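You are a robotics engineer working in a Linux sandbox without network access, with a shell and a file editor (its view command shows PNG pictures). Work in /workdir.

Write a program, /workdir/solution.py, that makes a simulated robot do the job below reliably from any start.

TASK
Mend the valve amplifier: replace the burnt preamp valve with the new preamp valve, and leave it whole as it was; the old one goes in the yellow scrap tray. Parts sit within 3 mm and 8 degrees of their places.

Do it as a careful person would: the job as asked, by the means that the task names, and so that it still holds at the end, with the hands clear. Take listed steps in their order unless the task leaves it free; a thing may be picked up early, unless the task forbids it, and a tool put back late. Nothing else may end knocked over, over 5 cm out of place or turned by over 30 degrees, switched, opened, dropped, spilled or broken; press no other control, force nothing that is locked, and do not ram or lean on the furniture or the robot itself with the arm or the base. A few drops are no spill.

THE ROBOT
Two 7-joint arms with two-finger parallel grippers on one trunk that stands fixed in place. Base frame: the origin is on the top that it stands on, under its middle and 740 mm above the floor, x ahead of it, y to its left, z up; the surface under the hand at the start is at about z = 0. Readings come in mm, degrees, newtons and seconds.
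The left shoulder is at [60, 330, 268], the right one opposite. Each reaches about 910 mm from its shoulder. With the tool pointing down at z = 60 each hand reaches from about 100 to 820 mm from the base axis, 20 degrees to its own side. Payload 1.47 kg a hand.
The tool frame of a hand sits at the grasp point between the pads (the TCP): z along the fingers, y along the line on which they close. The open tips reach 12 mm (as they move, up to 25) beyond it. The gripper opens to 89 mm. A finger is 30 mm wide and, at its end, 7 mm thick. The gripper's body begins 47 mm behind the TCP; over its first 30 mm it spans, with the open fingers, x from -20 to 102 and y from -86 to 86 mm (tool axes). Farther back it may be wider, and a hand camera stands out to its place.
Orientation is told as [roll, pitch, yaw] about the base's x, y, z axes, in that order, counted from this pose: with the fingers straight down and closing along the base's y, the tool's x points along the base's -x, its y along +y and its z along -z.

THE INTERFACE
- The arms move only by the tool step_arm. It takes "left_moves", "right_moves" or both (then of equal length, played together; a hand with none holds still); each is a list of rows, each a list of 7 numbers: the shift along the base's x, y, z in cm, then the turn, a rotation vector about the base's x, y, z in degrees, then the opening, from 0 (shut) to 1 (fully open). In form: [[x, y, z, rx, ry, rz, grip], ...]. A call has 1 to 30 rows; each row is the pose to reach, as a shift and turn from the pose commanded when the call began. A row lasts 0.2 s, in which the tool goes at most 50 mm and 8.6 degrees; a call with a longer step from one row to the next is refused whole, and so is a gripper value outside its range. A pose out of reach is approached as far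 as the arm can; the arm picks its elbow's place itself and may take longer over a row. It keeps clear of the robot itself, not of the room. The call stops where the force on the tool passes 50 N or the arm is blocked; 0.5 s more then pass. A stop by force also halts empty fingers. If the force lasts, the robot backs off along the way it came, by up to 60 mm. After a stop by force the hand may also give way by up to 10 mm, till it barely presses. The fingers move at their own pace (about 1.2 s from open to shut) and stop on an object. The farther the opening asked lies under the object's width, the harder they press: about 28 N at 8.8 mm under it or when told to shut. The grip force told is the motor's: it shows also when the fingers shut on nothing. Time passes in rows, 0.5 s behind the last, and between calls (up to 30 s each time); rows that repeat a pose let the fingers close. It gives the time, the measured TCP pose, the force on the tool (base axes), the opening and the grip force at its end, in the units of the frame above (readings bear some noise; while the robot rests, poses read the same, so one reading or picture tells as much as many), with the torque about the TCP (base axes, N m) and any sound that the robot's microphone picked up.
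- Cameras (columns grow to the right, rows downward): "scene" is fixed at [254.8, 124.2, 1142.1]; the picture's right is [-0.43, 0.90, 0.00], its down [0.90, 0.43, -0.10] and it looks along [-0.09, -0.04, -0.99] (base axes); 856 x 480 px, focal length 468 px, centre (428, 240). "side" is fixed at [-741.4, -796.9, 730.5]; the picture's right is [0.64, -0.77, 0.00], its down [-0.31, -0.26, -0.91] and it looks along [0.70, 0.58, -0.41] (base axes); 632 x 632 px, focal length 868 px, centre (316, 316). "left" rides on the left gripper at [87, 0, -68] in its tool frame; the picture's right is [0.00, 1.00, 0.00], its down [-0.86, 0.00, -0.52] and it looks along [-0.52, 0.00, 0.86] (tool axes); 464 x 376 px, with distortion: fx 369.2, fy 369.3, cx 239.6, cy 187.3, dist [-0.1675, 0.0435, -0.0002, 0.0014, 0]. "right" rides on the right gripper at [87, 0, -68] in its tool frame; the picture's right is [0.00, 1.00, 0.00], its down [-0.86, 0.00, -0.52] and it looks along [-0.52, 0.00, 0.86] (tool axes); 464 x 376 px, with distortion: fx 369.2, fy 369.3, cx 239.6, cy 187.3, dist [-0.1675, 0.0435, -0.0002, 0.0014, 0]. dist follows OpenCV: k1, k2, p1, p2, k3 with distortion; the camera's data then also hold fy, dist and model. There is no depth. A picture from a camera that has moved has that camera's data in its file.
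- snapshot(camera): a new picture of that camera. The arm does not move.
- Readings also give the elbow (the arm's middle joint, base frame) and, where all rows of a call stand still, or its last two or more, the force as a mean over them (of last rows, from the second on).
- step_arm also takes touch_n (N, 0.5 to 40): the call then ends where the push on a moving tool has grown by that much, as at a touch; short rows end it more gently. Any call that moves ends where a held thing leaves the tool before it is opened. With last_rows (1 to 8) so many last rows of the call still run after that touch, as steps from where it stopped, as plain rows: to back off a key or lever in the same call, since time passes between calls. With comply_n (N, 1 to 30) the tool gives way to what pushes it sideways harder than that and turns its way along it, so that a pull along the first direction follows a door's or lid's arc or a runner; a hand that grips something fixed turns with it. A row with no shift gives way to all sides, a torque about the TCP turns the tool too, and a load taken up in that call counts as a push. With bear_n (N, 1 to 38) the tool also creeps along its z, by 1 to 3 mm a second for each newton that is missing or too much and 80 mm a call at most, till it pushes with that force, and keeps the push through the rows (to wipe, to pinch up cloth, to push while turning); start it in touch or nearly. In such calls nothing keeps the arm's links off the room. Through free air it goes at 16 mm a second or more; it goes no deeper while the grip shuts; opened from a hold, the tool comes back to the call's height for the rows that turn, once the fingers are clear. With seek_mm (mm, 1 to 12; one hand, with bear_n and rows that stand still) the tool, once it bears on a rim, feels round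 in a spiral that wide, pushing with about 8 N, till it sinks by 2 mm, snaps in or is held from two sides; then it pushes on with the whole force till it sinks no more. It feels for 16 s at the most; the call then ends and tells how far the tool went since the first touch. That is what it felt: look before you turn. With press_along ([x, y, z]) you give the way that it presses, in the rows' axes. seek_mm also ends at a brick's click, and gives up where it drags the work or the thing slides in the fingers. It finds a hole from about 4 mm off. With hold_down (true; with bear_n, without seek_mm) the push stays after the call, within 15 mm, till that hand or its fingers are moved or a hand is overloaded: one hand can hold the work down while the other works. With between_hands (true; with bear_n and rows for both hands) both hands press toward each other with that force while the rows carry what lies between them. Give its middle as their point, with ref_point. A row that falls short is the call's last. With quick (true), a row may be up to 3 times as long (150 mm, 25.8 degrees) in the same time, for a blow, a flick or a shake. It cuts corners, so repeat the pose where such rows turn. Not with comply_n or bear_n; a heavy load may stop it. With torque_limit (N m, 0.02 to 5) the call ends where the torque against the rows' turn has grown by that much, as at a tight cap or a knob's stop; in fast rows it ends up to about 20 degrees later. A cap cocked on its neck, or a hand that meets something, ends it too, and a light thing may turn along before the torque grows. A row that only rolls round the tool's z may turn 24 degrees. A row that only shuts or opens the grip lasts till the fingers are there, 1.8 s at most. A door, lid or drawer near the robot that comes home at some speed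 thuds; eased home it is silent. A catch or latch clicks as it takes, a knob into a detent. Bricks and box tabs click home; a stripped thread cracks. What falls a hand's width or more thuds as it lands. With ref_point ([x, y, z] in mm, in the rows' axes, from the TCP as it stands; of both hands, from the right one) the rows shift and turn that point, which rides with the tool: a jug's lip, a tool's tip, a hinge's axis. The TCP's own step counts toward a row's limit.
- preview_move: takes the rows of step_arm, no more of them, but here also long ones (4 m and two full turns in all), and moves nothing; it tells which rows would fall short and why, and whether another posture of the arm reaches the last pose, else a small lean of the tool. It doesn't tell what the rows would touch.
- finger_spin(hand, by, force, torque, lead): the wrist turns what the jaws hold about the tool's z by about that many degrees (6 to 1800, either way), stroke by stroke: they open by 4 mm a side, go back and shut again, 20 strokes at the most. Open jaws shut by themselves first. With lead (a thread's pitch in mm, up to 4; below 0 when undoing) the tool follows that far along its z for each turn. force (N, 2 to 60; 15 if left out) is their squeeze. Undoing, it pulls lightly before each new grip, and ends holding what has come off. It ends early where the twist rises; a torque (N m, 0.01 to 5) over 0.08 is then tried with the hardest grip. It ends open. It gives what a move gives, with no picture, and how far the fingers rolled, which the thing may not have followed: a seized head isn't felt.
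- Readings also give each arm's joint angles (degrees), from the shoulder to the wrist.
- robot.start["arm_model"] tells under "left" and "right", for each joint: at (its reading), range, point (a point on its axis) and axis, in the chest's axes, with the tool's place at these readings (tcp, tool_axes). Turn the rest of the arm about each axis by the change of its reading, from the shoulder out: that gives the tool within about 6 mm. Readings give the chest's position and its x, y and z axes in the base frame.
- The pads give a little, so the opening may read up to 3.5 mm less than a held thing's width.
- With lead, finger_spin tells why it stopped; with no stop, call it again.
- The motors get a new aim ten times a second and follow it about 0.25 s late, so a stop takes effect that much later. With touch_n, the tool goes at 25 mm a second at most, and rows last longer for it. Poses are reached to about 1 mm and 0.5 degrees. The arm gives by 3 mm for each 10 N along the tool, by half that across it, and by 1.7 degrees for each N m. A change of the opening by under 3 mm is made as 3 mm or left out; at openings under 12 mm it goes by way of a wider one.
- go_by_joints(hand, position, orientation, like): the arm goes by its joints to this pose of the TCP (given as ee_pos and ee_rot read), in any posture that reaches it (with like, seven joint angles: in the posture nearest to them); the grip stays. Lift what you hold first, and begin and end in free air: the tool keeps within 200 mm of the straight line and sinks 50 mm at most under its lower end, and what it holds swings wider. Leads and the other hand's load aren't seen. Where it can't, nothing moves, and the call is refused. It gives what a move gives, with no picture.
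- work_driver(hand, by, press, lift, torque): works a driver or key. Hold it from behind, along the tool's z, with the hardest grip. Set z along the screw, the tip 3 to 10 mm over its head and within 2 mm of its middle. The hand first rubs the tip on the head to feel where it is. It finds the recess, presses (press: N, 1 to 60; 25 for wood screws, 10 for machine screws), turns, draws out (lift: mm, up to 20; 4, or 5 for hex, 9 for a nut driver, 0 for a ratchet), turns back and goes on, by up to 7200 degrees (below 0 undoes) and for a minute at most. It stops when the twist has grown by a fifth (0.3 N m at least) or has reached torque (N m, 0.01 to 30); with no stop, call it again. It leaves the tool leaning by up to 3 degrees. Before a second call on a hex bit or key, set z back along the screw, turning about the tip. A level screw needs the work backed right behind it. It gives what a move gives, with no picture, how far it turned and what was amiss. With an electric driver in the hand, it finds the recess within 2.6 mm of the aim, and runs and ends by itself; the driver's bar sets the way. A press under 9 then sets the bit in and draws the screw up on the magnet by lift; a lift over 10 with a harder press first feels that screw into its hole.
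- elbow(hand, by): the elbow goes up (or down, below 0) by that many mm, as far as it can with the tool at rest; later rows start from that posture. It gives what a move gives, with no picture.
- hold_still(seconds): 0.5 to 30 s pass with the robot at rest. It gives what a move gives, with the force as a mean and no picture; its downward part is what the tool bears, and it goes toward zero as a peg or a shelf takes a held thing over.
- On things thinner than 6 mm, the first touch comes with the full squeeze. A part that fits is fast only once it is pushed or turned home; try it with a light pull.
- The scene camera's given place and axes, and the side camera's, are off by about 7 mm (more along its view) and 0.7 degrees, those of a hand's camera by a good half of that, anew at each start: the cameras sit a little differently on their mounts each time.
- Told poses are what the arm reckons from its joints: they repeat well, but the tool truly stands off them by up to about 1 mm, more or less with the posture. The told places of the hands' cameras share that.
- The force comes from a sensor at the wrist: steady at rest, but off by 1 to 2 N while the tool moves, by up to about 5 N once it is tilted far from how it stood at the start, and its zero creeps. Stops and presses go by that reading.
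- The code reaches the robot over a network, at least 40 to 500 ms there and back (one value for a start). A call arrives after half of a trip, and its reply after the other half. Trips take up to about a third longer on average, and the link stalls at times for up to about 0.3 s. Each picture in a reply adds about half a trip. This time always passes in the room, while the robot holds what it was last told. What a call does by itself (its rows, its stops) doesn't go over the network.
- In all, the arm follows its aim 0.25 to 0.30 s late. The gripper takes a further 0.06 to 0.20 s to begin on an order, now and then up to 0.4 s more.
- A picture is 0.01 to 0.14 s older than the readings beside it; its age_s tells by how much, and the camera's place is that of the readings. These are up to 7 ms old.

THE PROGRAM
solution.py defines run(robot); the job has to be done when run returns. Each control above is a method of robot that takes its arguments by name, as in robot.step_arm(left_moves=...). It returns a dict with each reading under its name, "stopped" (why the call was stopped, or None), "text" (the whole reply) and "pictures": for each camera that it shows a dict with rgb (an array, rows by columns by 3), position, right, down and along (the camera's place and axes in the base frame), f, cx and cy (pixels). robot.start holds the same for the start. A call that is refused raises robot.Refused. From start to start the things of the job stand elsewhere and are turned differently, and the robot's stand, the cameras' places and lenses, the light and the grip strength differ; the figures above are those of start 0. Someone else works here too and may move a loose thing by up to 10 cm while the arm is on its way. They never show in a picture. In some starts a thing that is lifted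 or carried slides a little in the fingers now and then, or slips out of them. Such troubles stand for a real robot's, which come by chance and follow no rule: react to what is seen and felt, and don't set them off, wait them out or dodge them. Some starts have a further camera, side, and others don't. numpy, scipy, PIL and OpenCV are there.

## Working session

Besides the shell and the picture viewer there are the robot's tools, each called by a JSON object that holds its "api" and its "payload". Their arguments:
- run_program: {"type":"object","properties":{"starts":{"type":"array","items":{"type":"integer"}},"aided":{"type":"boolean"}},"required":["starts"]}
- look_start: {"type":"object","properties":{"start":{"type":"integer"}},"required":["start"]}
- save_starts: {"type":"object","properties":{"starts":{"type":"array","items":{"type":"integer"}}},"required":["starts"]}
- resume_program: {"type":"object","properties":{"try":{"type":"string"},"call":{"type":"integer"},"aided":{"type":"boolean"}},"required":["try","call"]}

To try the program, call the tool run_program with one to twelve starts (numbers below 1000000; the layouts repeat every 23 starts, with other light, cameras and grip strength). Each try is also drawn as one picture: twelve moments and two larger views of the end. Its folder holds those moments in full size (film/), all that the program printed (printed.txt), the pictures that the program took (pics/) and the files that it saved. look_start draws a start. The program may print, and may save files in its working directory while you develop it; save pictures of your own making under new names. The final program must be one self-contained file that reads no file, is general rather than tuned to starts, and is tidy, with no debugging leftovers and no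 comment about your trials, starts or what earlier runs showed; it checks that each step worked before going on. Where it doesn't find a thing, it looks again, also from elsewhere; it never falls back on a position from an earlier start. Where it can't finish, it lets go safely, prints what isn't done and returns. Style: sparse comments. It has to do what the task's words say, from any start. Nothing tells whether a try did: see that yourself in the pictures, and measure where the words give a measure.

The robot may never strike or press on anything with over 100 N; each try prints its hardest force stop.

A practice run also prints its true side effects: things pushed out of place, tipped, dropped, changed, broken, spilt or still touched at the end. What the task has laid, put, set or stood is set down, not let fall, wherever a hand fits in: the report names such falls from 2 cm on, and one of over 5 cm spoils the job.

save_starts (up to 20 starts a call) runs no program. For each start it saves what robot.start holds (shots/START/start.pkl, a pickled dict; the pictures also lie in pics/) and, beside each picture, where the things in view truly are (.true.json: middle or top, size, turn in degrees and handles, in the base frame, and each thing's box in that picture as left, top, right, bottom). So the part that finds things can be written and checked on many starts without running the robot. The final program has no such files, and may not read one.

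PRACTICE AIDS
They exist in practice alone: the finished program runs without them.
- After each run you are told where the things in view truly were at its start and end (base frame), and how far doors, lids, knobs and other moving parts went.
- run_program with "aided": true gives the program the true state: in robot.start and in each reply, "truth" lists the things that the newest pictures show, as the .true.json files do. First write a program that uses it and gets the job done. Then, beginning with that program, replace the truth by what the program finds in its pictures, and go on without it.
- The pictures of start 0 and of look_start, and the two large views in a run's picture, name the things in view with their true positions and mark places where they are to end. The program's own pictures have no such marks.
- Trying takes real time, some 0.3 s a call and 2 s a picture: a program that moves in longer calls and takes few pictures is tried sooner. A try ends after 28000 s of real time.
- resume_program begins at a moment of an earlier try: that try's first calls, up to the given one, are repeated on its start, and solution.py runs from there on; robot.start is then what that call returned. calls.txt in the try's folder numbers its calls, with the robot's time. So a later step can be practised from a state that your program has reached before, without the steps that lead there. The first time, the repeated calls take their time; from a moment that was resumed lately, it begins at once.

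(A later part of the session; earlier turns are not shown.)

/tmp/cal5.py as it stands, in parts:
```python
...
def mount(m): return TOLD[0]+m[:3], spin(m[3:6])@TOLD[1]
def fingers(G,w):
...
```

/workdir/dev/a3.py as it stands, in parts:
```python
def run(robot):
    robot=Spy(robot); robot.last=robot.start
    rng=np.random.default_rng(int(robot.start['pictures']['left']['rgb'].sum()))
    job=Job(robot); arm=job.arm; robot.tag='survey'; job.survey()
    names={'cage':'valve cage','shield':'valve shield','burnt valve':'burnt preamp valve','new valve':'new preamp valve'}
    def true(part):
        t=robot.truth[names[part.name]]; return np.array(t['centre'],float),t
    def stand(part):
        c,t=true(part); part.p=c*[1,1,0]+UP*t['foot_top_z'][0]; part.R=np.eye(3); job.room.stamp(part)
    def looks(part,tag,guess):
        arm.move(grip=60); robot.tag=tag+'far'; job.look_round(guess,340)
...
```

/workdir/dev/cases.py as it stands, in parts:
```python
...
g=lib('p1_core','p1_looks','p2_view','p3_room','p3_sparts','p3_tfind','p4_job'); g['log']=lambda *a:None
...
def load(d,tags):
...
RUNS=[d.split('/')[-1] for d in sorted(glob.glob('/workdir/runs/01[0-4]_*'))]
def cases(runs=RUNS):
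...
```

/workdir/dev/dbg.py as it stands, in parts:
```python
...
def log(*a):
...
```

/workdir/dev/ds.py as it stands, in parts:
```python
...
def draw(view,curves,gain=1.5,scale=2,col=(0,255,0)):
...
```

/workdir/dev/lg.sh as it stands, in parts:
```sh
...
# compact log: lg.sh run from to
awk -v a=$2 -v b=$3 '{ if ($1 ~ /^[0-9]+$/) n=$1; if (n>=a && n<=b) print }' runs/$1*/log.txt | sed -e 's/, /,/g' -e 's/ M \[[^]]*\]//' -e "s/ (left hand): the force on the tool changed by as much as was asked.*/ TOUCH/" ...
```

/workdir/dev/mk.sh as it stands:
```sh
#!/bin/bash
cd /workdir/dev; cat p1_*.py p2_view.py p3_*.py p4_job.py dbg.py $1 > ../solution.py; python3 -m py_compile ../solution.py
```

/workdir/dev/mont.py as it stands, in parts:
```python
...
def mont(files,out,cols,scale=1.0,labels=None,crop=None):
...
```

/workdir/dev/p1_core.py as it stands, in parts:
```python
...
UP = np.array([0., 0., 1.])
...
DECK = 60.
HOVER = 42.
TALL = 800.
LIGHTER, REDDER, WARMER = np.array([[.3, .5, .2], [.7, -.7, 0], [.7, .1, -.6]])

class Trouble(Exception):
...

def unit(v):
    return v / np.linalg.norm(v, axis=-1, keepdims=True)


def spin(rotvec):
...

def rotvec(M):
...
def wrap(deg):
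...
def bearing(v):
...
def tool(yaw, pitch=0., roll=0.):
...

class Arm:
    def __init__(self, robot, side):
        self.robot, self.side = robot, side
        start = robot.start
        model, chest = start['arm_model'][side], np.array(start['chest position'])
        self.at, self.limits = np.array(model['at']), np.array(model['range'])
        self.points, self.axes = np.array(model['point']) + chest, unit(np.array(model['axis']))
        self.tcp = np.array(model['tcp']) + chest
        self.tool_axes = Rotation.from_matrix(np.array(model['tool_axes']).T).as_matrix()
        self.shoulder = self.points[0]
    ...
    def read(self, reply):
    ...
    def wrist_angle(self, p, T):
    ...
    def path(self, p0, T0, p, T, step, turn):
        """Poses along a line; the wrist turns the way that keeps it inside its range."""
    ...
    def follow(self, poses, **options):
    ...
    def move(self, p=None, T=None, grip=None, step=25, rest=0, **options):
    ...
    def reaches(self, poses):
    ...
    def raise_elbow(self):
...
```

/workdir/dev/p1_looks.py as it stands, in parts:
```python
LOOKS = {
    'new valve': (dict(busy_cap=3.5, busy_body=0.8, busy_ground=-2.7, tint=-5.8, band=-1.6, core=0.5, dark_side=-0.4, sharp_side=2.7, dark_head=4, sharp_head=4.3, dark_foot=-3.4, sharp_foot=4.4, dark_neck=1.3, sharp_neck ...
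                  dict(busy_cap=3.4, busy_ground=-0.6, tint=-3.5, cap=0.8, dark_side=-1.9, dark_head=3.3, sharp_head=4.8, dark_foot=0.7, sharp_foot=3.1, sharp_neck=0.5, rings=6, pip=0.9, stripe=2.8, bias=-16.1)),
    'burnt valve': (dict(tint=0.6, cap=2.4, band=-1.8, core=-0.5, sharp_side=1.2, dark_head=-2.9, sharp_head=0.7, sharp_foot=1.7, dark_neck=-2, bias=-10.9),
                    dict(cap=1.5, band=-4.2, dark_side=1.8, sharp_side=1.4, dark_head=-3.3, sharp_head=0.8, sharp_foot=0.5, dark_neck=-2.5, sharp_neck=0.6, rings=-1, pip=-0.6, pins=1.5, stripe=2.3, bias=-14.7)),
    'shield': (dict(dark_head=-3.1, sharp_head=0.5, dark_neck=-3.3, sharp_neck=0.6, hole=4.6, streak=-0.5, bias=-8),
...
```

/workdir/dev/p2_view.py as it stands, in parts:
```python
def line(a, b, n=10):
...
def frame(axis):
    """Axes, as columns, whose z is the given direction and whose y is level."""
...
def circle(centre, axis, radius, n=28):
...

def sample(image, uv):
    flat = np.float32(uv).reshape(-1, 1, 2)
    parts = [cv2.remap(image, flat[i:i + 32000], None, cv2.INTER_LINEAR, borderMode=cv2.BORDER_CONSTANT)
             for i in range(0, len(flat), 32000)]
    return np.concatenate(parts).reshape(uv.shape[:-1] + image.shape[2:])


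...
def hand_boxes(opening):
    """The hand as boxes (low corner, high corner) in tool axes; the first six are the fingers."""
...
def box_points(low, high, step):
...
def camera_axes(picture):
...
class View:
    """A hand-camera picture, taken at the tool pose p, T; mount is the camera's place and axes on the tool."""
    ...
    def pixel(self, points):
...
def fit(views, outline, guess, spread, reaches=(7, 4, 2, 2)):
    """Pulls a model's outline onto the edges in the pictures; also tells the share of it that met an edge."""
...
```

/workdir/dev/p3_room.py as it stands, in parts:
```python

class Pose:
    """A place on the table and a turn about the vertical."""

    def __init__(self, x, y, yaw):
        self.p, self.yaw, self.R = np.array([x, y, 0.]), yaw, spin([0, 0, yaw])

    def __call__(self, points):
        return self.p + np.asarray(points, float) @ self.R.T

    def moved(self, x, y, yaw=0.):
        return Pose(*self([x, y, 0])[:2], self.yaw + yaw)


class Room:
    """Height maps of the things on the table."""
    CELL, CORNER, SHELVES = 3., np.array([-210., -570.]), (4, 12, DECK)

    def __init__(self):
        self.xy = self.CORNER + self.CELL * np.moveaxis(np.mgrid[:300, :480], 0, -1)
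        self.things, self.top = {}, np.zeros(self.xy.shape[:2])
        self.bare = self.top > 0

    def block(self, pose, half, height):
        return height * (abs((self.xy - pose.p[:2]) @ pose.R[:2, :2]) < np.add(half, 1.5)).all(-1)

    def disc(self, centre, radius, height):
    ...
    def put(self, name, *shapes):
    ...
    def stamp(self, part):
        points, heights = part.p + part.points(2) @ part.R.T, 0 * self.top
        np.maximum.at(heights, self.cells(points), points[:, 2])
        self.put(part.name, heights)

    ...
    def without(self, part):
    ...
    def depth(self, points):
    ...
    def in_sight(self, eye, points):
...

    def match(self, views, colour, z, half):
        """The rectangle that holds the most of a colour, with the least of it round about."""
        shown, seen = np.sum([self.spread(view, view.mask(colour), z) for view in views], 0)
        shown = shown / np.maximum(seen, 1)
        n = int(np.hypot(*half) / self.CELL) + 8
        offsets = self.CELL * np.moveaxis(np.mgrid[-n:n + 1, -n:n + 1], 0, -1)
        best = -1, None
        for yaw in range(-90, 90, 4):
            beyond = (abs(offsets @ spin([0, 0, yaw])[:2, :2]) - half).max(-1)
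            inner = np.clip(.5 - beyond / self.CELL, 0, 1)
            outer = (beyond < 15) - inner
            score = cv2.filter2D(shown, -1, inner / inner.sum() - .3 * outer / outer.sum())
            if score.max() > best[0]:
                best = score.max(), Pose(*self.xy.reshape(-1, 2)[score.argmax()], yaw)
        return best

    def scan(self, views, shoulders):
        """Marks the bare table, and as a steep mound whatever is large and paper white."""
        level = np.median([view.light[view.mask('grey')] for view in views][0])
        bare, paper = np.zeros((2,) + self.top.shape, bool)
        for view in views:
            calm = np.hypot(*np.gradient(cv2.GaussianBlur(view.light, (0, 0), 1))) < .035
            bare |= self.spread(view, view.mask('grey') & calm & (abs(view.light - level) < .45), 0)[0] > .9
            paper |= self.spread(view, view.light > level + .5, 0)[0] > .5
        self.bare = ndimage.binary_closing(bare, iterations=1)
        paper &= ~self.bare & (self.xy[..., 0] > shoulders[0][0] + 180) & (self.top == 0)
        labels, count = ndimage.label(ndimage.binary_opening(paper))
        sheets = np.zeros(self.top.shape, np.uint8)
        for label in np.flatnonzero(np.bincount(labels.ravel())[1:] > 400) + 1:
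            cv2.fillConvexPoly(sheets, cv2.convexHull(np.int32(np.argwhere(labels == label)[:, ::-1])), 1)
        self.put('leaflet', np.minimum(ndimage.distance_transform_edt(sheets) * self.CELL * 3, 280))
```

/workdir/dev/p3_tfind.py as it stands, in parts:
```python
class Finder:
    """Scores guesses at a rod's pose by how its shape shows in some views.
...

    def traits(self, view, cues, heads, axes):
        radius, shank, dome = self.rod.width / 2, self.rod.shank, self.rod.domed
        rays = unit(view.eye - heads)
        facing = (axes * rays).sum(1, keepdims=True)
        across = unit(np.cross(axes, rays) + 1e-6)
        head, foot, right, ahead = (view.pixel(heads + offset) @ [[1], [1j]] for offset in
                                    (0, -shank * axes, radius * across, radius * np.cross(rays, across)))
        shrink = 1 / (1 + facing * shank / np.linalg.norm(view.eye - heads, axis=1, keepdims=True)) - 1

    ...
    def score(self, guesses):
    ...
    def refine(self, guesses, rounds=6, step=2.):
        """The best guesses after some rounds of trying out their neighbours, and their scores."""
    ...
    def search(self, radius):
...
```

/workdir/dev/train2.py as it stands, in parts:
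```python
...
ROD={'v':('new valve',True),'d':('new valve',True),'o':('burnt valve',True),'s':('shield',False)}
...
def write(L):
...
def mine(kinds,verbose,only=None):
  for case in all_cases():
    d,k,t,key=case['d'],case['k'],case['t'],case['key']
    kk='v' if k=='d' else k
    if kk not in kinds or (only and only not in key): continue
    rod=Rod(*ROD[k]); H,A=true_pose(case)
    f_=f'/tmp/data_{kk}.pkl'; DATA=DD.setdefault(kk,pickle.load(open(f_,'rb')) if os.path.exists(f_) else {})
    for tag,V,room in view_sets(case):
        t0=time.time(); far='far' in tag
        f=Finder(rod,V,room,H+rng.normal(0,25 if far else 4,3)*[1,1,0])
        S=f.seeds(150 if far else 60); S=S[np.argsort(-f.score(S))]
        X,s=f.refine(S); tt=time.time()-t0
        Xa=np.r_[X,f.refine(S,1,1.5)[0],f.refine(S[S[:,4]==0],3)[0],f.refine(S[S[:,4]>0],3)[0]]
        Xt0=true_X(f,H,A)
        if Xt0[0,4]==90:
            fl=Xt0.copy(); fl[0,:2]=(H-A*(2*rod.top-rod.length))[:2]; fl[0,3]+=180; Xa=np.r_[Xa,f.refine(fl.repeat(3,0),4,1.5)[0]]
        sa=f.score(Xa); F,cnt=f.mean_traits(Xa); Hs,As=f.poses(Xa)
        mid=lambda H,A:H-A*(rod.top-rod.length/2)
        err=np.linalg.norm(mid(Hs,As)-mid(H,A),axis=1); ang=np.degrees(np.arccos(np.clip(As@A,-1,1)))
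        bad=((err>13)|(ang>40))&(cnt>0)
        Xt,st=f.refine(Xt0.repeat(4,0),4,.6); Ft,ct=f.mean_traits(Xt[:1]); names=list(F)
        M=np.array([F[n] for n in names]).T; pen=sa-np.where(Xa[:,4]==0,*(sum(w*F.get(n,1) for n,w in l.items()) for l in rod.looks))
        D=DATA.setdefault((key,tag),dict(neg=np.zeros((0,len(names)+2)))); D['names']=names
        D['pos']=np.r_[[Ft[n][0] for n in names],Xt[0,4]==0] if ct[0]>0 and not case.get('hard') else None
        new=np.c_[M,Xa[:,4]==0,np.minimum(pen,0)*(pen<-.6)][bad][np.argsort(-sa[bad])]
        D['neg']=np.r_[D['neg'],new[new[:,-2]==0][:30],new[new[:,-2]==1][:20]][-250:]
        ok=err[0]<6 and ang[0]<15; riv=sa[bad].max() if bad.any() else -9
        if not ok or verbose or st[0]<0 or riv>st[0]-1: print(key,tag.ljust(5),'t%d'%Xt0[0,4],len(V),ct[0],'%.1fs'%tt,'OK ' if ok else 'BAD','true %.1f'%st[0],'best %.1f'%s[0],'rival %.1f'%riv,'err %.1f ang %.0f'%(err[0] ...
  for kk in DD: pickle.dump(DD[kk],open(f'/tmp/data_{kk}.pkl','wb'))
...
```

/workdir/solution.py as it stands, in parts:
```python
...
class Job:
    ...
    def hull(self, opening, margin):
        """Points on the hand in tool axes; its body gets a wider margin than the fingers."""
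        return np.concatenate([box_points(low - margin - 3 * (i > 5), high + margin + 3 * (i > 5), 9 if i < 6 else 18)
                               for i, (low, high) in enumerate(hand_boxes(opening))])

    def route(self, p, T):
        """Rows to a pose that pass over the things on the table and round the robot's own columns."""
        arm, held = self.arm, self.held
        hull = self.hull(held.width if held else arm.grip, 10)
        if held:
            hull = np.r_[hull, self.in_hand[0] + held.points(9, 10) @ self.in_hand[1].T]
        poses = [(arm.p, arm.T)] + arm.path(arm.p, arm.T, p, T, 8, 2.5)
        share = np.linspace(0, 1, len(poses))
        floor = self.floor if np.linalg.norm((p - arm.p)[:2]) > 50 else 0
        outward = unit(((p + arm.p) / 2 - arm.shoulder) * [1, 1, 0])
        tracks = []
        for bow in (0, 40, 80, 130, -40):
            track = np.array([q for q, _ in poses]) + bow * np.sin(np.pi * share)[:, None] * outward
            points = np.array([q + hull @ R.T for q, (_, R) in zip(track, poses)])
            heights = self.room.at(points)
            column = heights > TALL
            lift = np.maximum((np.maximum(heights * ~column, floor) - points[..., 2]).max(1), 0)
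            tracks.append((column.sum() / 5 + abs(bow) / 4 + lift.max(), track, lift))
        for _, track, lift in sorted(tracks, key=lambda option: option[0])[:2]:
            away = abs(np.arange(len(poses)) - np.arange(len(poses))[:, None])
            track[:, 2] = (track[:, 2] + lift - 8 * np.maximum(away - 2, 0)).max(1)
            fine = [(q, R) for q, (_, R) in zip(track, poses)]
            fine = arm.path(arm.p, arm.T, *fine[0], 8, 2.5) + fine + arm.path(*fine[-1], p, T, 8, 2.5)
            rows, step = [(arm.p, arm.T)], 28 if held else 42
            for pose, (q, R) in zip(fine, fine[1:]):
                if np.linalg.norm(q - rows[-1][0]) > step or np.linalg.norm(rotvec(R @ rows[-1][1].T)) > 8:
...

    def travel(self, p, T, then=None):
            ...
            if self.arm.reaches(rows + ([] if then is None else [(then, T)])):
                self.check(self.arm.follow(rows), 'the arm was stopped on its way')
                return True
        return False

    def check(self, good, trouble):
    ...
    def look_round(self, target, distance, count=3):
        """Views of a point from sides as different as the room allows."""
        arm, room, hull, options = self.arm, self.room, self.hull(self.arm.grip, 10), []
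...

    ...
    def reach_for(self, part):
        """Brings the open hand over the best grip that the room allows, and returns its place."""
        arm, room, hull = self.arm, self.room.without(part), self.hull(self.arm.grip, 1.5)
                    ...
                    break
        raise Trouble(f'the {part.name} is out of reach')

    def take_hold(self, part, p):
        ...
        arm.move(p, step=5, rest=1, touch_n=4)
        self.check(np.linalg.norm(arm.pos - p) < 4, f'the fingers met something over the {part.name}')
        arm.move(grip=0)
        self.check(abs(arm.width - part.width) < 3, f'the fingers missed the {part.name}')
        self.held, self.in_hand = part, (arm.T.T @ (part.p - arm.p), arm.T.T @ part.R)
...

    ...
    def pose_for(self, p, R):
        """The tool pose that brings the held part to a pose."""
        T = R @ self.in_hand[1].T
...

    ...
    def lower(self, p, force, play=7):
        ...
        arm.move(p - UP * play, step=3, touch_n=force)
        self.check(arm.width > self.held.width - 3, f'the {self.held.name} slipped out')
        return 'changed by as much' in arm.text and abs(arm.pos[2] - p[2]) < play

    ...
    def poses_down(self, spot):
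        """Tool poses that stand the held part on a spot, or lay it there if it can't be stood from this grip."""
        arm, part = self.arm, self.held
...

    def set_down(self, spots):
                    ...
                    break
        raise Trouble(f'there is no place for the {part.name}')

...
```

View /tmp/m1.png

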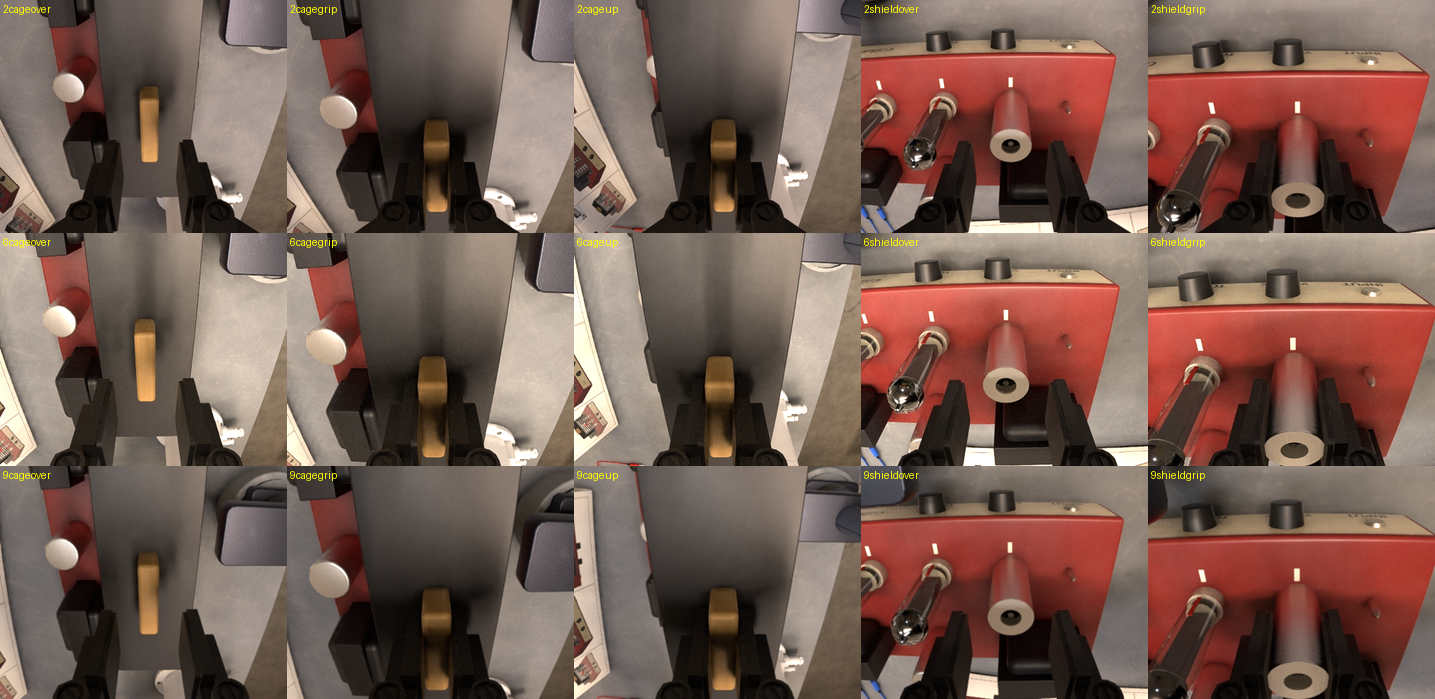

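```bash
cd /workdir/dev && mkdir -p old && cp p*.py old/ && python3 - <<'E'
s=open('p1_core.py').read()
s=s.replace('''class Arm:
''','''class Pose:
    """A place and axes; called with points of its own frame, it gives them in the outer one."""

    def __init__(self, p=(0, 0, 0), R=np.eye(3)):
        self.p, self.R = np.array(p, float), R

    def __call__(self, points):
        return self.p + np.asarray(points, float) @ self.R.T

    def __matmul__(self, other):
        return Pose(self(other.p), self.R @ other.R)

    def inverse(self):
        return Pose(-self.p @ self.R, self.R.T)

    def moved(self, x, y, z=0., yaw=0.):
        return self @ Pose([x, y, z], spin([0, 0, yaw]))

    def gap(self, other):
        return np.linalg.norm(self.p - other.p)


class Arm:
''')
open('p1_core.py','w').write(s)
s=open('p3_room.py').read()
s='\n\n'+s[s.index('class Room'):]
s=s.replace("points, heights = part.p + part.points(2) @ part.R.T, 0 * self.top","points, heights = part.pose(part.points(2)), 0 * self.top")
s=s.replace('''    def match(self, views, colour, z, half):''','''    def match(self, views, colour, z, half, within=True):''')
s=s.replace("shown = shown / np.maximum(seen, 1)","shown = shown / np.maximum(seen, 1) * within")
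s=s.replace("best = score.max(), Pose(*self.xy.reshape(-1, 2)[score.argmax()], yaw)","best = score.max(), Pose().moved(*self.xy.reshape(-1, 2)[score.argmax()], 0, yaw)")
s=s.replace("def scan(self, views, shoulders):","def scan(self, views, shoulder):").replace("shoulders[0][0]","shoulder[0]")
open('p3_room.py','w').write(s)
s=open('p2_view.py').read()
s=s.replace('''def sample(image, uv):''','''def rectangle(half, heights, n=9):
    """The four sides, anticlockwise from the one toward +x, each at its own height."""
    corners = np.array([[1, -1], [1, 1], [-1, 1], [-1, -1], [1, -1]]) * half
    return [line([*corners[i], z], [*corners[i + 1], z], n + 2)[1:-1] for i, z in enumerate(np.broadcast_to(heights, 4))]


def block_outline(pose, half, low, top, view, n=9):
    """What bounds a block seen from above: a side's lower edge if it faces the eye, else its upper edge."""
    eye = pose.inverse()(view.eye)[:2]
    return [pose(side) for side in rectangle(half, np.where(np.r_[eye, -eye] > np.r_[half, half], low, top), n)]


def sample(image, uv):''')
open('p2_view.py','w').write(s)
E
cat > p3_sparts.py <<'E'


class Part:
    """A thing of the job; its pose is that of the middle of its foot, with z toward its head."""

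    def __init__(self, name, width, boxes):
        self.name, self.width, self.boxes = name, width, np.array(boxes, float)
        self.length = self.boxes[..., 2].max()
        self.pose, self.home, self.lost = Pose(), None, False

    def points(self, step, margin=0):
        return np.concatenate([box_points(low - margin, high + margin, step) for low, high in self.boxes])

    def middle(self):
        return self.pose([0, 0, self.length / 2])

    def upright(self):
        return self.pose.R[2, 2] > .985

    def refit(self, views, spread=RESTING, pivot=None, reaches=(7, 4, 2, 2)):
        """The pose that fits the views, free by spread in the pivot's axes, and the share of the outline that shows."""
        pivot = pivot or self.pose.moved(0, 0, self.length)
        pose = lambda x: pivot @ Pose(x[:3], spin(x[3:])) @ pivot.inverse() @ self.pose
        x, share = fit(views, lambda x, view: self.outline(pose(x), view), np.zeros(6), spread, reaches)
        log('refit', self.name, len(views), x, share)
        return pose(x), share


class Amplifier(Part):
    """Its frame lies on the table under the middle socket, x toward the back, y toward the preamp socket."""
    HALF, BACK, SOCKET = (70.5, 139.5), 29.5, 56

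    def __init__(self):
        super().__init__('amplifier', 141, [([-41, -139.5, 0], [100, 139.5, DECK])])

    def outline(self, pose, view):
        chassis = block_outline(pose.moved(self.BACK, 0), self.HALF, [0, 0, DECK, 0], DECK, view, 14)
        return [(side, REDDER) for side in chassis] + [(pose(circle([71.5, -7.7, 111.4], UP, 13.9)), LIGHTER)]

    def heights(self, room):
        at = self.pose.moved
        blocks = [(self.BACK, 0, self.HALF, DECK), (-48, 19, (9, 36), 45), (71.5, 80, (23, 36), 119), (72, -88, (21, 27), 112)]
        discs = [(71.5, -7.7, 14, 112), (0, 101, 4, 80), (0, -101, 4, 80),
                 (0, 0, 3, 136), (0, 0, 10, 131), (0, -56, 3, 128), (0, -56, 10, 123)]
        return ([room.block(at(x, y), half, z) for x, y, half, z in blocks]
                + [room.disc(at(x, y).p, radius, z) for x, y, radius, z in discs])


class Socket(Part):
    def __init__(self):
        super().__init__('socket', 23, [([-11, -11, 0], [11, 11, 8.3])])
        self.empty = False

    def outline(self, pose, view):
        mark = [(pose.moved(-22, 0)(side), LIGHTER) for side in rectangle((4, 1.5), .3, 5)]
        rims = [(pose(circle(UP * self.length, UP, radius)), side * LIGHTER) for radius, side in ((11.3, 1), (6.3, -1))]
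        return mark + rims * self.empty


class Cage(Part):
    ROOF, GRIP = 87, 116

    def __init__(self):
        super().__init__('cage', 12, [([-33, -92, 0], [33, 92, self.ROOF]), ([-14, -111, 0], [14, 111, 4]),
                                      ([-6, -25, self.ROOF], [6, 25, 110])])

    def outline(self, pose, view):
        handle = block_outline(pose, (6, 25), self.ROOF + .5, 109.3, view)
        return [(side, WARMER) for side in handle] + [(pose(side), None) for side in rectangle((32.8, 92), self.ROOF, 16)]

    def grasps(self):
        return [(0, self.pose([0, 0, self.GRIP]), self.pose.R @ tool(90))]


class Rod(Part):
    """A round part whose straight shank ends at the height top; base is the radius that it stands on."""
    marked = False

    def __init__(self, name, width, length, top, shank, base):
        super().__init__(name, width, [([-width / 2, -width / 2, 0], [width / 2, width / 2, length])])
        self.top, self.shank, self.base = top, shank, base
        self.domed, self.looks = top < length, LOOKS[name]

    def grasps(self):
        """Cost, place and axes of the tool; it is cheap to hold a rod so that it can be stood up."""
        options, shank = [], self.pose(np.arange(10, self.length - 12)[:, None] * UP)
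        for lean, yaw in product((0, -12, -24, -36, -46, 15, 30, 45, 58, 68, 90, -90, 135), range(0, 360, 15)):
            T = self.pose.R @ tool(yaw, lean)
            tilt = np.degrees(np.arccos(np.clip(-T[2, 2], -1, 1)))
            if tilt > 50 or abs(T[2, 1]) > .45:
                continue
            cost = np.hypot(lean, tilt) + 40 * abs(T[2, 1]) + 100 * (not -47 < lean < 70)
            cost += self.marked * min(abs(yaw - 180) / 10, 6)
            for down, back in product((20, 31), (14, 17, 20, 23, 26, 29)):
                p = self.pose([0, 0, self.length - down]) - T[:, 2] * back
                x, _, z = ((shank - p) @ T).T
                covered = ((abs(x) < 14) & (z < 23) & (z > -10)).sum()
                if covered >= 12:
                    options.append((cost + down / 4 + back / 2 + max(18 - covered, 0), p, T))
        return options


class Shield(Rod):
    GRIP = 54

    def __init__(self):
        super().__init__('shield', 26, 57, 57, 57, 13)

    def outline(self, pose, view):
        return [(pose(circle(UP * self.length, UP, radius)), colour) for radius, colour in ((13.1, None), (5.5, -LIGHTER))]


class Valve(Rod):
    """Once it is marked, its x axis points to the red stripe."""
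    GRIP, SKIN = 48, 10.7

    def __init__(self, name):
        super().__init__(name, 21, 54, 39.5, 32, 6)

    def outline(self, pose, view):
        stripe = pose @ Pose([self.SKIN, 0, 16], spin([0, 90, 0]))
        return [(stripe(side), REDDER) for side in rectangle((8.5, 1.25), 0, 6)]

    def find_stripe(self, views, room):
        """Turns the pose toward the narrow red ridge on the glass, and returns the view that shows it best."""
        normals = circle(0, UP, 1, 180) @ frame(UP)
        skin = self.pose(self.SKIN * normals[:, None] + np.linspace(11, 21, 6)[:, None] * UP)
        ridges = []
        for view in views:
            uv = view.pixel(skin)
            red = sample(np.float32(view.hue[..., 0]), uv)
            ridge = np.median(red - np.maximum(np.roll(red, 8, 0), np.roll(red, -8, 0)), 1)
            facing = normals @ self.pose.R.T @ unit(view.eye - self.middle())
            seen = (sample(view.clear, uv).min(1) > .5) & room.in_sight(view.eye, skin[:, 2])
            ridges.append(ndimage.gaussian_filter1d(ridge, 1.5, mode='wrap') * seen * np.clip(5 * facing, 0, 1))
        index, turn = np.unravel_index(np.argmax(ridges), np.shape(ridges))
        log('stripe', np.max(ridges, 1), 2 * turn)
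        self.marked = np.max(ridges) > .15
        if self.marked:
            self.pose = self.pose.moved(0, 0, 0, 2 * turn)
        return views[index]
E
python3 - <<'E'
s=open('/workdir/dev/p1_core.py').read()
s=s.replace("LIGHTER, REDDER","RESTING, GRIPPED = [3, 3, .1, .01, .01, 4], [1.5, .3, 3, 1, 4, 8]\nLIGHTER, REDDER",1)
open('/workdir/dev/p1_core.py','w').write(s)
s=open('/workdir/dev/cases.py').read()
open('/workdir/dev/cases.py','w').write(s)
s=open('/workdir/dev/train2.py').read()
s=s.replace("rod=Rod(*ROD[k])","rod=Valve(ROD[k][0]) if ROD[k][1] else Shield()")
open('/workdir/dev/train2.py','w').write(s)
E
cat > t_fit.py <<'E'
import sys; sys.path.insert(0,'/workdir/dev')
from cases import *
globals().update({k:v for k,v in g.items() if k not in('log',)})
np.set_printoptions(precision=1,suppress=True,linewidth=220)
rng=np.random.default_rng(0)
def tp(v,name,z=None):
    t=v.info['t'].get(name)
    if t is None: return None
    return Pose([*t['centre'][:2],t['foot_top_z'][0] if z is None else z],spin([0,0,t['yaw']]))
def rel(a,b): r=a.inverse()@b; return np.r_[b.p-a.p,rotvec(b.R@a.R.T)]
ims=[]
for d in RUNS:
    if d[:3] not in('012','013'): continue
    V=load(d,None); out=[]
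    by=lambda tag:[v for v in V if v.info['tag']==tag]
    if sys.argv[1]=='cage':
      for tag,vs in (('round',by('cage')),('over',by('cageover')),('grip',by('cagegrip')),('up',by('cageup')),('park',by('cagepark')[1:])):
        if not vs: continue
        T=tp(vs[0],'valve cage'); T=Pose(T.p,spin([0,0,wrap(2*bearing(T.R[:,0])+180)/2]) if 0 else np.eye(3))
        c=Cage(); c.pose=T.moved(*rng.normal(0,2 if tag!='up' else .3,2),0,rng.normal(0,1))
        if tag=='up': P,sh=c.refit(vs,GRIPPED,Pose(vs[0].p,vs[0].T))
        else: P,sh=c.refit(vs,reaches=(12,7,4,2,2))
        e=rel(T,P); out.append(f"{tag} {e if tag=='up' else e[[0,1,5]]} {sh:.2f}")
        if d.endswith('t6'): ims.append(draw(vs[0],[p for p,_ in c.outline(P,vs[0])],scale=1))
    if sys.argv[1]=='shield':
      for tag,vs in (('over',by('shieldover')),('grip',by('shieldgrip')),('up',by('shieldup')),('sock',by('socket')),('sock1',by('oldover'))):
        if not vs: continue
        T=tp(vs[0] if 'sock' not in tag else by('shieldover')[0],'valve shield'); T=Pose(T.p)
        c=Shield() if 'sock' not in tag else Socket(); c.empty=tag=='sock'; c.pose=T.moved(*rng.normal(0,1 if tag!='up' else .3,2))
        if tag=='up': P,sh=c.refit(vs,GRIPPED,Pose(vs[0].p,vs[0].T))
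        else: P,sh=c.refit(vs,[3,3,.1,.01,.01,.01],reaches=(12,7,4,2,2))
        e=rel(T,P); out.append(f"{tag} {e[:5] if tag=='up' else e[[0,1]]} {sh:.2f}")
        if d.endswith('t6'): ims.append(draw(vs[0],[p for p,_ in c.outline(P,vs[0])],scale=1))
    print(d[9:].ljust(2),' | '.join(out))
mont(ims,'/tmp/m1.png',3)
E
export OMP_NUM_THREADS=1; python3 t_fit.py cage
```

```text
Traceback (most recent call last):
  File "/workdir/dev/t_fit.py", line 22, in <module>
    else: P,sh=c.refit(vs,reaches=(12,7,4,2,2))
               ~~~~~~~^^^^^^^^^^^^^^^^^^^^^^^^^
  File "<string>", line 451, in refit
  File "<string>", line 317, in fit
  File "<string>", line 315, in <lambda>
  File "<string>", line 451, in <lambda>
  File "<string>", line 495, in outline
TypeError: block_outline() missing 1 required positional argument: 'colour'
```

```bash
cd /workdir/dev && cat > p4_job.py <<'E'


class Worker:
    """The left arm with its camera: looking, travelling, picking up and setting down."""

    def __init__(self, robot):
        self.robot, self.room = robot, Room()
        self.arm, self.other = Arm(robot, 'left'), Arm(robot, 'right')
        picture, arm, room = robot.start['pictures']['left'], self.arm, self.room
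        self.told = arm.rot.T @ (picture['position'] - arm.pos), arm.rot.T @ camera_axes(picture)
        self.mount, self.grey, self.floor = self.told, 0., 300
        self.held = self.in_hand = None
        room.put('robot', room.disc(arm.shoulder, 62, 900), room.disc(self.other.shoulder, 62, 900),
                 room.disc(np.zeros(3), 46, 45), room.block(Pose([-9, 0, 0]), (81, 25), 100),
                 room.block(Pose([-100, 0, 0]), (90, 25), 900))

    def take(self):
        picture = self.robot.snapshot(camera='left')['pictures']['left']
        return picture, self.arm.pos, camera_axes(picture) @ self.told[1].T

    def view(self):
        return View(*self.take(), self.mount, self.arm.width, self.grey)

    def hull(self, opening, margin):
        """Points on the hand in tool axes; its body gets a wider margin than the fingers."""
        return np.concatenate([box_points(low - margin - 3 * (i > 5), high + margin + 3 * (i > 5), 9 if i < 6 else 18)
                               for i, (low, high) in enumerate(hand_boxes(opening))])

    def routes(self, p, T):
        """Rows to a pose that pass over the things on the table and round the robot's own columns."""
        arm, held = self.arm, self.held
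        hull = self.hull(held.width if held else arm.grip, 10)
        if held:
            hull = np.r_[hull, self.in_hand(held.points(9, 10))]
        poses = [(arm.p, arm.T)] + arm.path(arm.p, arm.T, p, T, 8, 2.5)
        share = np.linspace(0, 1, len(poses))
        floor = self.floor if np.linalg.norm((p - arm.p)[:2]) > 50 else 0
        outward = unit(((p + arm.p) / 2 - arm.shoulder) * [1, 1, 0])
        tracks = []
        for bow in (0, 40, 80, 130, -40):
            track = np.array([q for q, _ in poses]) + bow * np.sin(np.pi * share)[:, None] * outward
            points = np.array([q + hull @ R.T for q, (_, R) in zip(track, poses)])
            heights = self.room.at(points)
            column = heights > TALL
            lift = np.maximum((np.maximum(heights * ~column, floor) - points[..., 2]).max(1), 0)
            tracks.append((column.sum() / 5 + abs(bow) / 4 + lift.max(), track, lift))
        for _, track, lift in sorted(tracks, key=lambda option: option[0])[:2]:
            away = abs(np.arange(len(poses)) - np.arange(len(poses))[:, None])
            track[:, 2] = (track[:, 2] + lift - 8 * np.maximum(away - 2, 0)).max(1)
            fine = [(q, R) for q, (_, R) in zip(track, poses)]
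            fine = arm.path(arm.p, arm.T, *fine[0], 8, 2.5) + fine + arm.path(*fine[-1], p, T, 8, 2.5)
            rows, step = [(arm.p, arm.T)], 28 if held else 42
            for pose, (q, R) in zip(fine, fine[1:]):
                if np.linalg.norm(q - rows[-1][0]) > step or np.linalg.norm(rotvec(R @ rows[-1][1].T)) > 8:
                    rows.append(pose)
            yield rows[1:] + [(p, T)] * 2

    def travel(self, p, T, then=None):
        """Goes to a pose if there is a way, and if the place then is in reach from there."""
        self.arm.raise_elbow()
        for rows in self.routes(np.array(p, float), T):
            if self.arm.reaches(rows + ([] if then is None else [(then, T)])):
                check(self.arm.follow(rows), 'the arm was stopped on its way')
                return True
        return False

    def aim(self, target, yaw, distance, pitch=0.):
        T = tool(yaw, pitch)
        return target - T @ (self.mount[0] + distance * self.mount[1][:, 2]), T

    def look_round(self, target, distance, count=3):
        """Views of a point from sides as different as the room allows."""
        arm, room, hull, options = self.arm, self.room, self.hull(self.arm.grip, 10), []
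        ring = circle(target, UP, 6, 4)
        ring[:, 2] = np.maximum(ring[:, 2], np.minimum(room.at(ring), target[2] + 35))
        for side in range(0, 360, 15):
            for farther, skew, slant in product((0, 45, 100), (0, 35, -35), (30, 21, 40)):
                eye, T = target + spin([0, 0, side]) @ spin([0, -slant, 0]) @ UP * (distance + farther), tool(side + skew)
                p = eye - T @ self.mount[0]
                if abs(arm.wrist_angle(p, T)) < 150 and room.in_sight(eye, ring).all() and room.depth(p + hull @ T.T) < 0:
                    options.append((arm.wrist_angle(p, T) - skew, p, T))
                    break
        if not options:
            return []
        angles = np.array([option[0] for option in options])
        span = min(np.ptp(angles), 85 * (count - 1))
        now = arm.wrist_angle(arm.p, arm.T)
        middle = np.clip(now, angles.min() + span / 2, angles.max() - span / 2)
        views, used = [], []
        for wanted in middle + np.linspace(-.5, .5, count) * span * (1 if now < middle else -1):
            for _ in range(min(8, len(options))):
                options.sort(key=lambda option: abs(option[0] - wanted) + sum(abs(option[0] - a) < 35 for a in used) * 150)
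                angle, p, T = options.pop(0)
                if self.travel(p, T):
                    views.append(self.view())
                    used.append(angle)
                    break
        return views

    def places_round(self, point):
        """Where to look for a thing last known at a point: there, and then farther and farther afield."""
        places = [np.array([x, y, 25.]) for x, y in product((40, 250, 460), (-420, -210, 0, 210, 420, 630))]
        places = [place for place in places if np.linalg.norm(place - point) > 90 and self.room.at(place) < TALL]
        return [point] + sorted(places, key=lambda place: np.linalg.norm(place - point))[:7]

    def leads(self, rod):
        """Points that are worth a close look for a rod."""
        if not rod.lost:
            yield rod.middle(), []
        for place in self.places_round(rod.middle()):
            self.room.put(rod.name)
            views, tried = self.look_round(place, 340), []
            if not views:
                continue
            finder = Finder(rod, views, self.room, place)
            for guess, score in zip(*finder.search(190)):
                if score > -2.5 and len(tried) < 2 and all(np.linalg.norm(guess[:2] - other) > 40 for other in tried):
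                    tried.append(guess[:2])
                    log('lead', guess, score)
                    rod.pose = finder.pose(guess)
                    self.room.stamp(rod)
                    yield rod.middle(), views

    def locate_rod(self, rod):
        last = rod.pose
        self.arm.move(grip=rod.width + 30)
        for point, far in self.leads(rod):
            log('TAG', rod.name, 'near')
            views = self.look_round(point, 210)
            if not views:
                continue
            guesses, scores = Finder(rod, views + far, self.room, point).search(45)
            finder = Finder(rod, views, self.room, point)
            guesses, scores = finder.refine(guesses[:1].repeat(6, 0), 4, 1.)
            log('found', guesses[0], scores[0])
            if scores[0] > -.5:
                rod.pose, rod.lost = finder.pose(guesses[0]), False
                self.room.stamp(rod)
                return views
        rod.pose, rod.lost = last, True
        self.room.put(rod.name)
        raise Trouble(f'the {rod.name} is nowhere to be seen')

    def reach_for(self, part):
        """Brings the open hand over the best grip that the room allows, and returns its place."""
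        arm, room, tried = self.arm, self.room.without(part), []
        arm.move(grip=part.width + 18)
        hull = self.hull(arm.grip, 1.5)
        effort = lambda p, T: abs(arm.wrist_angle(p, T) - arm.wrist_angle(arm.p, arm.T)) / 400
        for _, p, T in sorted(part.grasps(), key=lambda grasp: grasp[0] + effort(*grasp[1:])):
            if (len(tried) < 40 and abs(arm.wrist_angle(p, T)) < 165 and not any(np.allclose(T, other) for other in tried)
                    and room.depth(p + hull @ T.T) < 0):
                if self.travel(p + HOVER * UP, T, then=p):
                    return p
                tried.append(T)
        raise Trouble(f'the {part.name} is out of reach')

    def take_hold(self, part, p, T):
        arm = self.arm
        arm.move(p + HOVER * UP, T, rest=1)
        arm.move(p, step=5, rest=1, touch_n=4)
        check(np.linalg.norm(arm.pos - p) < 4, f'the fingers met something over the {part.name}')
        arm.move(grip=0)
        check(abs(arm.width - part.width) < 3, f'the fingers missed the {part.name}')

    def carry(self, part, height):
        arm = self.arm
        self.held, self.in_hand = part, Pose(arm.pos, arm.T).inverse() @ part.pose
        self.room.put(part.name)
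        check(arm.follow([(arm.p + UP * z, arm.T) for z in np.r_[2:16:2, 20:height:8, height]]),
              f'the {part.name} did not come up')

    def follow_held(self):
        self.held.pose = Pose(self.arm.pos, self.arm.T) @ self.in_hand

    def gauge(self, view):
        """Measures again how the held part sits in the fingers."""
        part, hand = self.held, Pose(self.arm.pos, self.arm.T)
        self.follow_held()
        pose, share = part.refit([view], GRIPPED, hand, (20, 12, 7, 4, 2, 2))
        check(share > .35, f'the {part.name} is askew in the fingers')
        self.in_hand = hand.inverse() @ pose

    def pose_for(self, pose):
        """The tool pose that brings the held part to a pose."""
        hand = pose @ self.in_hand.inverse()
        return hand.p, hand.R

    def let_go(self):
        arm, part = self.arm, self.held
        self.follow_held()
        arm.move(grip=part.width + 14)
        self.held = None
        self.room.stamp(part)
        arm.move(arm.p + UP * HOVER, step=12, rest=1)

    def lower(self, p, force, play=8):
        """Goes down until the held part touches; tells how far that was above the expected height."""
        arm = self.arm
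        arm.move(p - UP * play, step=3, touch_n=force)
        check(arm.width > self.held.width - 3, f'the {self.held.name} slipped out')
        return arm.pos[2] - p[2] if 'changed by as much' in arm.text else -np.inf

    def free_spots(self, half, near):
        """Places on the bare table for a rectangle in line with a pose, the nearest to it first."""
        room = self.room
        taken = ~room.bare | (room.top > 0)
        n = int(np.hypot(*half) / room.CELL) + 1
        offsets = room.CELL * np.moveaxis(np.mgrid[-n:n + 1, -n:n + 1], 0, -1)
        inside = np.float32((abs(offsets @ near.R[:2, :2]) <= half).all(-1))
        blocked = cv2.filter2D(np.float32(taken), -1, inside)
        elbow_room = ndimage.distance_transform_edt(room.top < 40) * room.CELL
        reach = np.linalg.norm(room.xy - self.arm.shoulder[:2], axis=-1)
        cost = np.linalg.norm(room.xy - near.p[:2], axis=-1) + 4 * np.maximum(95 - elbow_room, 0) + 5 * blocked
        cost += 1e3 * ((reach < 215) | (reach > 700) | (room.xy[..., 0] < 100))
        for _ in range(6):
            spot = room.xy.reshape(-1, 2)[cost.argmin()]
            yield Pose(np.r_[spot, 0], near.R)
            cost[np.linalg.norm(room.xy - spot, axis=-1) < 50] = 1e6

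    def poses_down(self, spot):
        """Tool poses that stand the held part on a spot, or lay it there if it can't be stood from this grip."""
        part = self.held
        if not isinstance(part, Rod):
            return [self.pose_for(spot)]
        x, _, z = self.in_hand.R[:, 2]
        lean = np.degrees(np.arctan2(x, -z))
        R = tool(0, lean if -50 < lean < 72 else lean - 90 * np.sign(lean)) @ self.in_hand.R
        foot = Pose(UP * (R[2, 2] < .7) * part.width / 2 - R[:, 2] * [1, 1, 0] * part.length / 2, R)
        return [self.pose_for(spot.moved(0, 0, 0, yaw) @ foot) for yaw in range(0, 360, 20)]

    def set_down(self, spots):
        arm, part = self.arm, self.held
        hull = self.hull(part.width + 14, 1)
        effort = lambda pose: abs(arm.wrist_angle(*pose) - arm.wrist_angle(arm.p, arm.T)) + abs(arm.wrist_angle(*pose)) / 2
        for spot in spots:
            poses = [(p, T) for p, T in self.poses_down(spot)
                     if abs(arm.wrist_angle(p, T)) < 160 and self.room.depth(p + UP * 3 + hull @ T.T) < 0]
            for p, T in sorted(poses, key=effort)[:6]:
                if self.travel(p + UP * 16, T, then=p):
                    if abs(self.lower(p, 2)) < 10:
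                        return self.let_go()
                    arm.move(p + UP * HOVER)
                    break
        raise Trouble(f'there is no place for the {part.name}')
E
python3 - <<'E'
s=open('/workdir/dev/p1_core.py').read()
s=s.replace('''def unit(v):''','''def check(good, trouble):
    if not good:
        raise Trouble(trouble)


def unit(v):''',1)
open('/workdir/dev/p1_core.py','w').write(s)
s=open('/workdir/dev/p3_tfind.py').read()
s=s.replace('''    def traits(self''','''    def pose(self, guess):
        (head,), (axis,) = self.poses(guess[None])
        return Pose(head, frame(axis)).moved(0, 0, -self.rod.top)

    def traits(self''',1)
open('/workdir/dev/p3_tfind.py','w').write(s)
E
export OMP_NUM_THREADS=1; python3 t_fit.py cage; cp /tmp/m1.png /tmp/m2.png; python3 t_fit.py shield
```

```text
0  round [ 0.2 -0.4  0.2] 0.85 | over [ 0.  -0.4  0.3] 0.81 | grip [0.2 0.5 0.1] 0.51 | up [ 0.  -0.8 -0.3 -0.7 -0.2  0.2] 0.65 | park [ 0.2  0.1 -0.3] 0.68
4  round [0.3 0.2 0.2] 0.71 | over [0.2 0.1 0.1] 0.95 | grip [0.3 0.1 0. ] 0.58 | up [-1.2 -0.4 -0.3 -0.3  0.7  0.2] 0.66 | park [ 0.  -0.  -0.1] 0.73
11 round [ 0.2 -0.5  0.7] 0.61 | over [ 0.1 -0.5  0.3] 0.94 | grip [-0.1  0.1  0.6] 0.56 | up [-1.2 -0.9  0.  -0.3  0.8  0.2] 0.60 | park [-0.  -0.1  0.1] 0.69
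12 round [ 0.5 -0.6 -0.3] 0.65 | over [ 0.4 -0.3 -0.1] 0.89 | grip [ 0.3  0.2 -0.2] 0.58 | up [ 1.7 -0.4  0.3 -0.6 -1.  -0.1] 0.66 | park [ 0.7  0.9 -0.3] 0.65
2  round [0.6 0.4 0.5] 0.63 | over [-0.2 -0.4  0.3] 0.84 | grip [-0.1  0.3  0.3] 0.43 | up [ 0.9  0.4 -1.  -0.1 -0.7  0.3] 0.66 | park [-0.3  0.1  0.1] 0.58
23 round [-0.4  0.2  0.1] 0.81 | over [0.2 0.2 0.2] 0.94 | grip [0.1 0.1 0.3] 0.56 | up [-0.1  0.4  0.2 -0.1 -0.1  0.2] 0.58 | park [-0.1  0.3 -0.2] 0.75
5  round [-0.1 -0.1  0.1] 0.62 | over [-0.1  0.1 -0. ] 0.90 | grip [-0.   0.3 -0.1] 0.50 | up [ 0.1 -0.4 -0.4 -0.5 -0.3 -0.1] 0.68 | park [-0.2 -0.5  0.2] 0.74
6  round [ 0.3 -1.1  0.2] 0.76 | over [ 0.6 -0.5  0.4] 0.92 | grip [ 0.2 -0.4  0.1] 0.48 | up [ 1.5 -0.6 -0.2 -0.6 -0.6  0.3] 0.64 | park [0.4 0.2 0.2] 0.85
8  round [-0.6  0.5 -0.3] 0.54 | over [ 0.1  0.5 -0.2] 0.92 | grip [0.1 0.  0.1] 0.54 | up [ 0.9 -0.1 -0.1 -0.2 -0.5 -0.2] 0.62 | park [ 0.6  0.9 -0.5] 0.63
9  round [-0.4  0.2  0.2] 0.75 | over [0.1 0.6 0.3] 0.87 | grip [ 0.3  0.2 -0. ] 0.42 | up [-0.4  0.2 -0.3 -0.6  0.2  0.4] 0.59 | park [0.  0.6 0.1] 0.70
0  over [-0.1 -0.1] 1.00 | grip [-0.  -0.2] 0.88 | up [-1.1 -0.2  0.4  0.2  0.7] 1.00 | sock [-0.  -0.3] 0.83 | sock1 [ 2.5 -0.3] 0.75
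4  over [ 0.1 -0.1] 1.00 | grip [-0.  -0.9] 0.84 | up [-0.4 -0.2  0.1  0.4 -0.4] 0.70 | sock [ 0.3 -0.1] 0.85 | sock1 [ 3.6 -0.2] 1.00
11 over [ 0.4 -0.6] 1.00 | grip [-0.4 -0.7] 0.75 | up [ 2.  -0.4 -0.7  0.6 -1.1] 0.72 | sock1 [ 3.1 -1.2] 1.00
12 over [ 0.3 -0.3] 0.96 | grip [ 0.3 -0.6] 0.71 | up [-1.7  0.2  0.2  0.1  0.6] 0.70 | sock [ 0.7 -0.5] 0.61 | sock1 [ 2.6 -0.5] 1.00
2  over [-0.6  0.4] 1.00 | grip [-1.8  0.5] 0.89 | up [-1.5  0.3 -0.3  0.1  1.1] 0.98 | sock [-0.6  0.4] 0.51 | sock1 [2.8 0.7] 1.00
23 over [ 0.1 -0. ] 0.96 | grip [-0.   0.1] 0.75 | up [-1.3  0.3  0.9  0.1  0.6] 0.81 | sock [-0.4  0. ] 0.85 | sock1 [ 2.6 -0.2] 1.00
5  over [0.  0.1] 1.00 | grip [-0.6  0.1] 0.93 | up [-0.9  0.  -0.7  0.1  0.7] 0.82 | sock1 [2.7 0.2] 1.00
6  over [ 0.6 -0.7] 0.96 | grip [ 0.2 -1.3] 0.62 | up [-1.2  0.3  0.6  0.2  0.5] 0.64 | sock [ 0.2 -1. ] 0.80 | sock1 [ 3.4 -0.9] 1.00
8  over [ 0.2 -0.2] 0.98 | grip [ 0.2 -0.3] 0.68 | up [-0.7 -0.1 -0.3  0.1 -0.1] 0.65 | sock [-0.  -0.2] 0.82 | sock1 [ 2.9 -0.4] 1.00
9  over [0.  0.1] 1.00 | grip [-0.5 -0.1] 0.81 | up [-0.8  0.5  0.2  0.3  0.1] 0.87 | sock [-0.1  0.1] 0.84 | sock1 [3.1 0.2] 1.00
```

```bash
cd /workdir/dev && sed -i 's/pose.moved(-22, 0)(side)/pose.moved(-19, 0)(side)/' p3_sparts.py && cat > /tmp/s4.py <<'E'
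import sys; sys.path.insert(0,'/workdir/dev')
from cases import *
globals().update({k:v for k,v in g.items() if k not in('log',)})
ims=[]
for d in ['013_start9','012_start0','013_start23']:
    V=load(d,['shieldover','socket']); t=V[0].info['t']['valve shield']; C=np.array([*t['centre'][:2],60.])
    for v in V[:2]:
        x,y=np.meshgrid(np.arange(-30,14,.125),np.arange(-16,16,.125),indexing='ij')
        im=np.clip(sample(v.rgb,v.pixel(C+np.dstack([x,y,0*x+.2])))*1.3,0,255).astype(np.uint8)
        for a in range(-30,14,5): im[(a+30)*8,:10]=(0,255,0)
        for a in range(-15,16,5): im[:10,(a+16)*8]=(0,255,0)
        ims.append(im)
mont(ims,'/tmp/m1.png',6,.9)
E
python3 /tmp/s4.py
```

```text
(no output)
```

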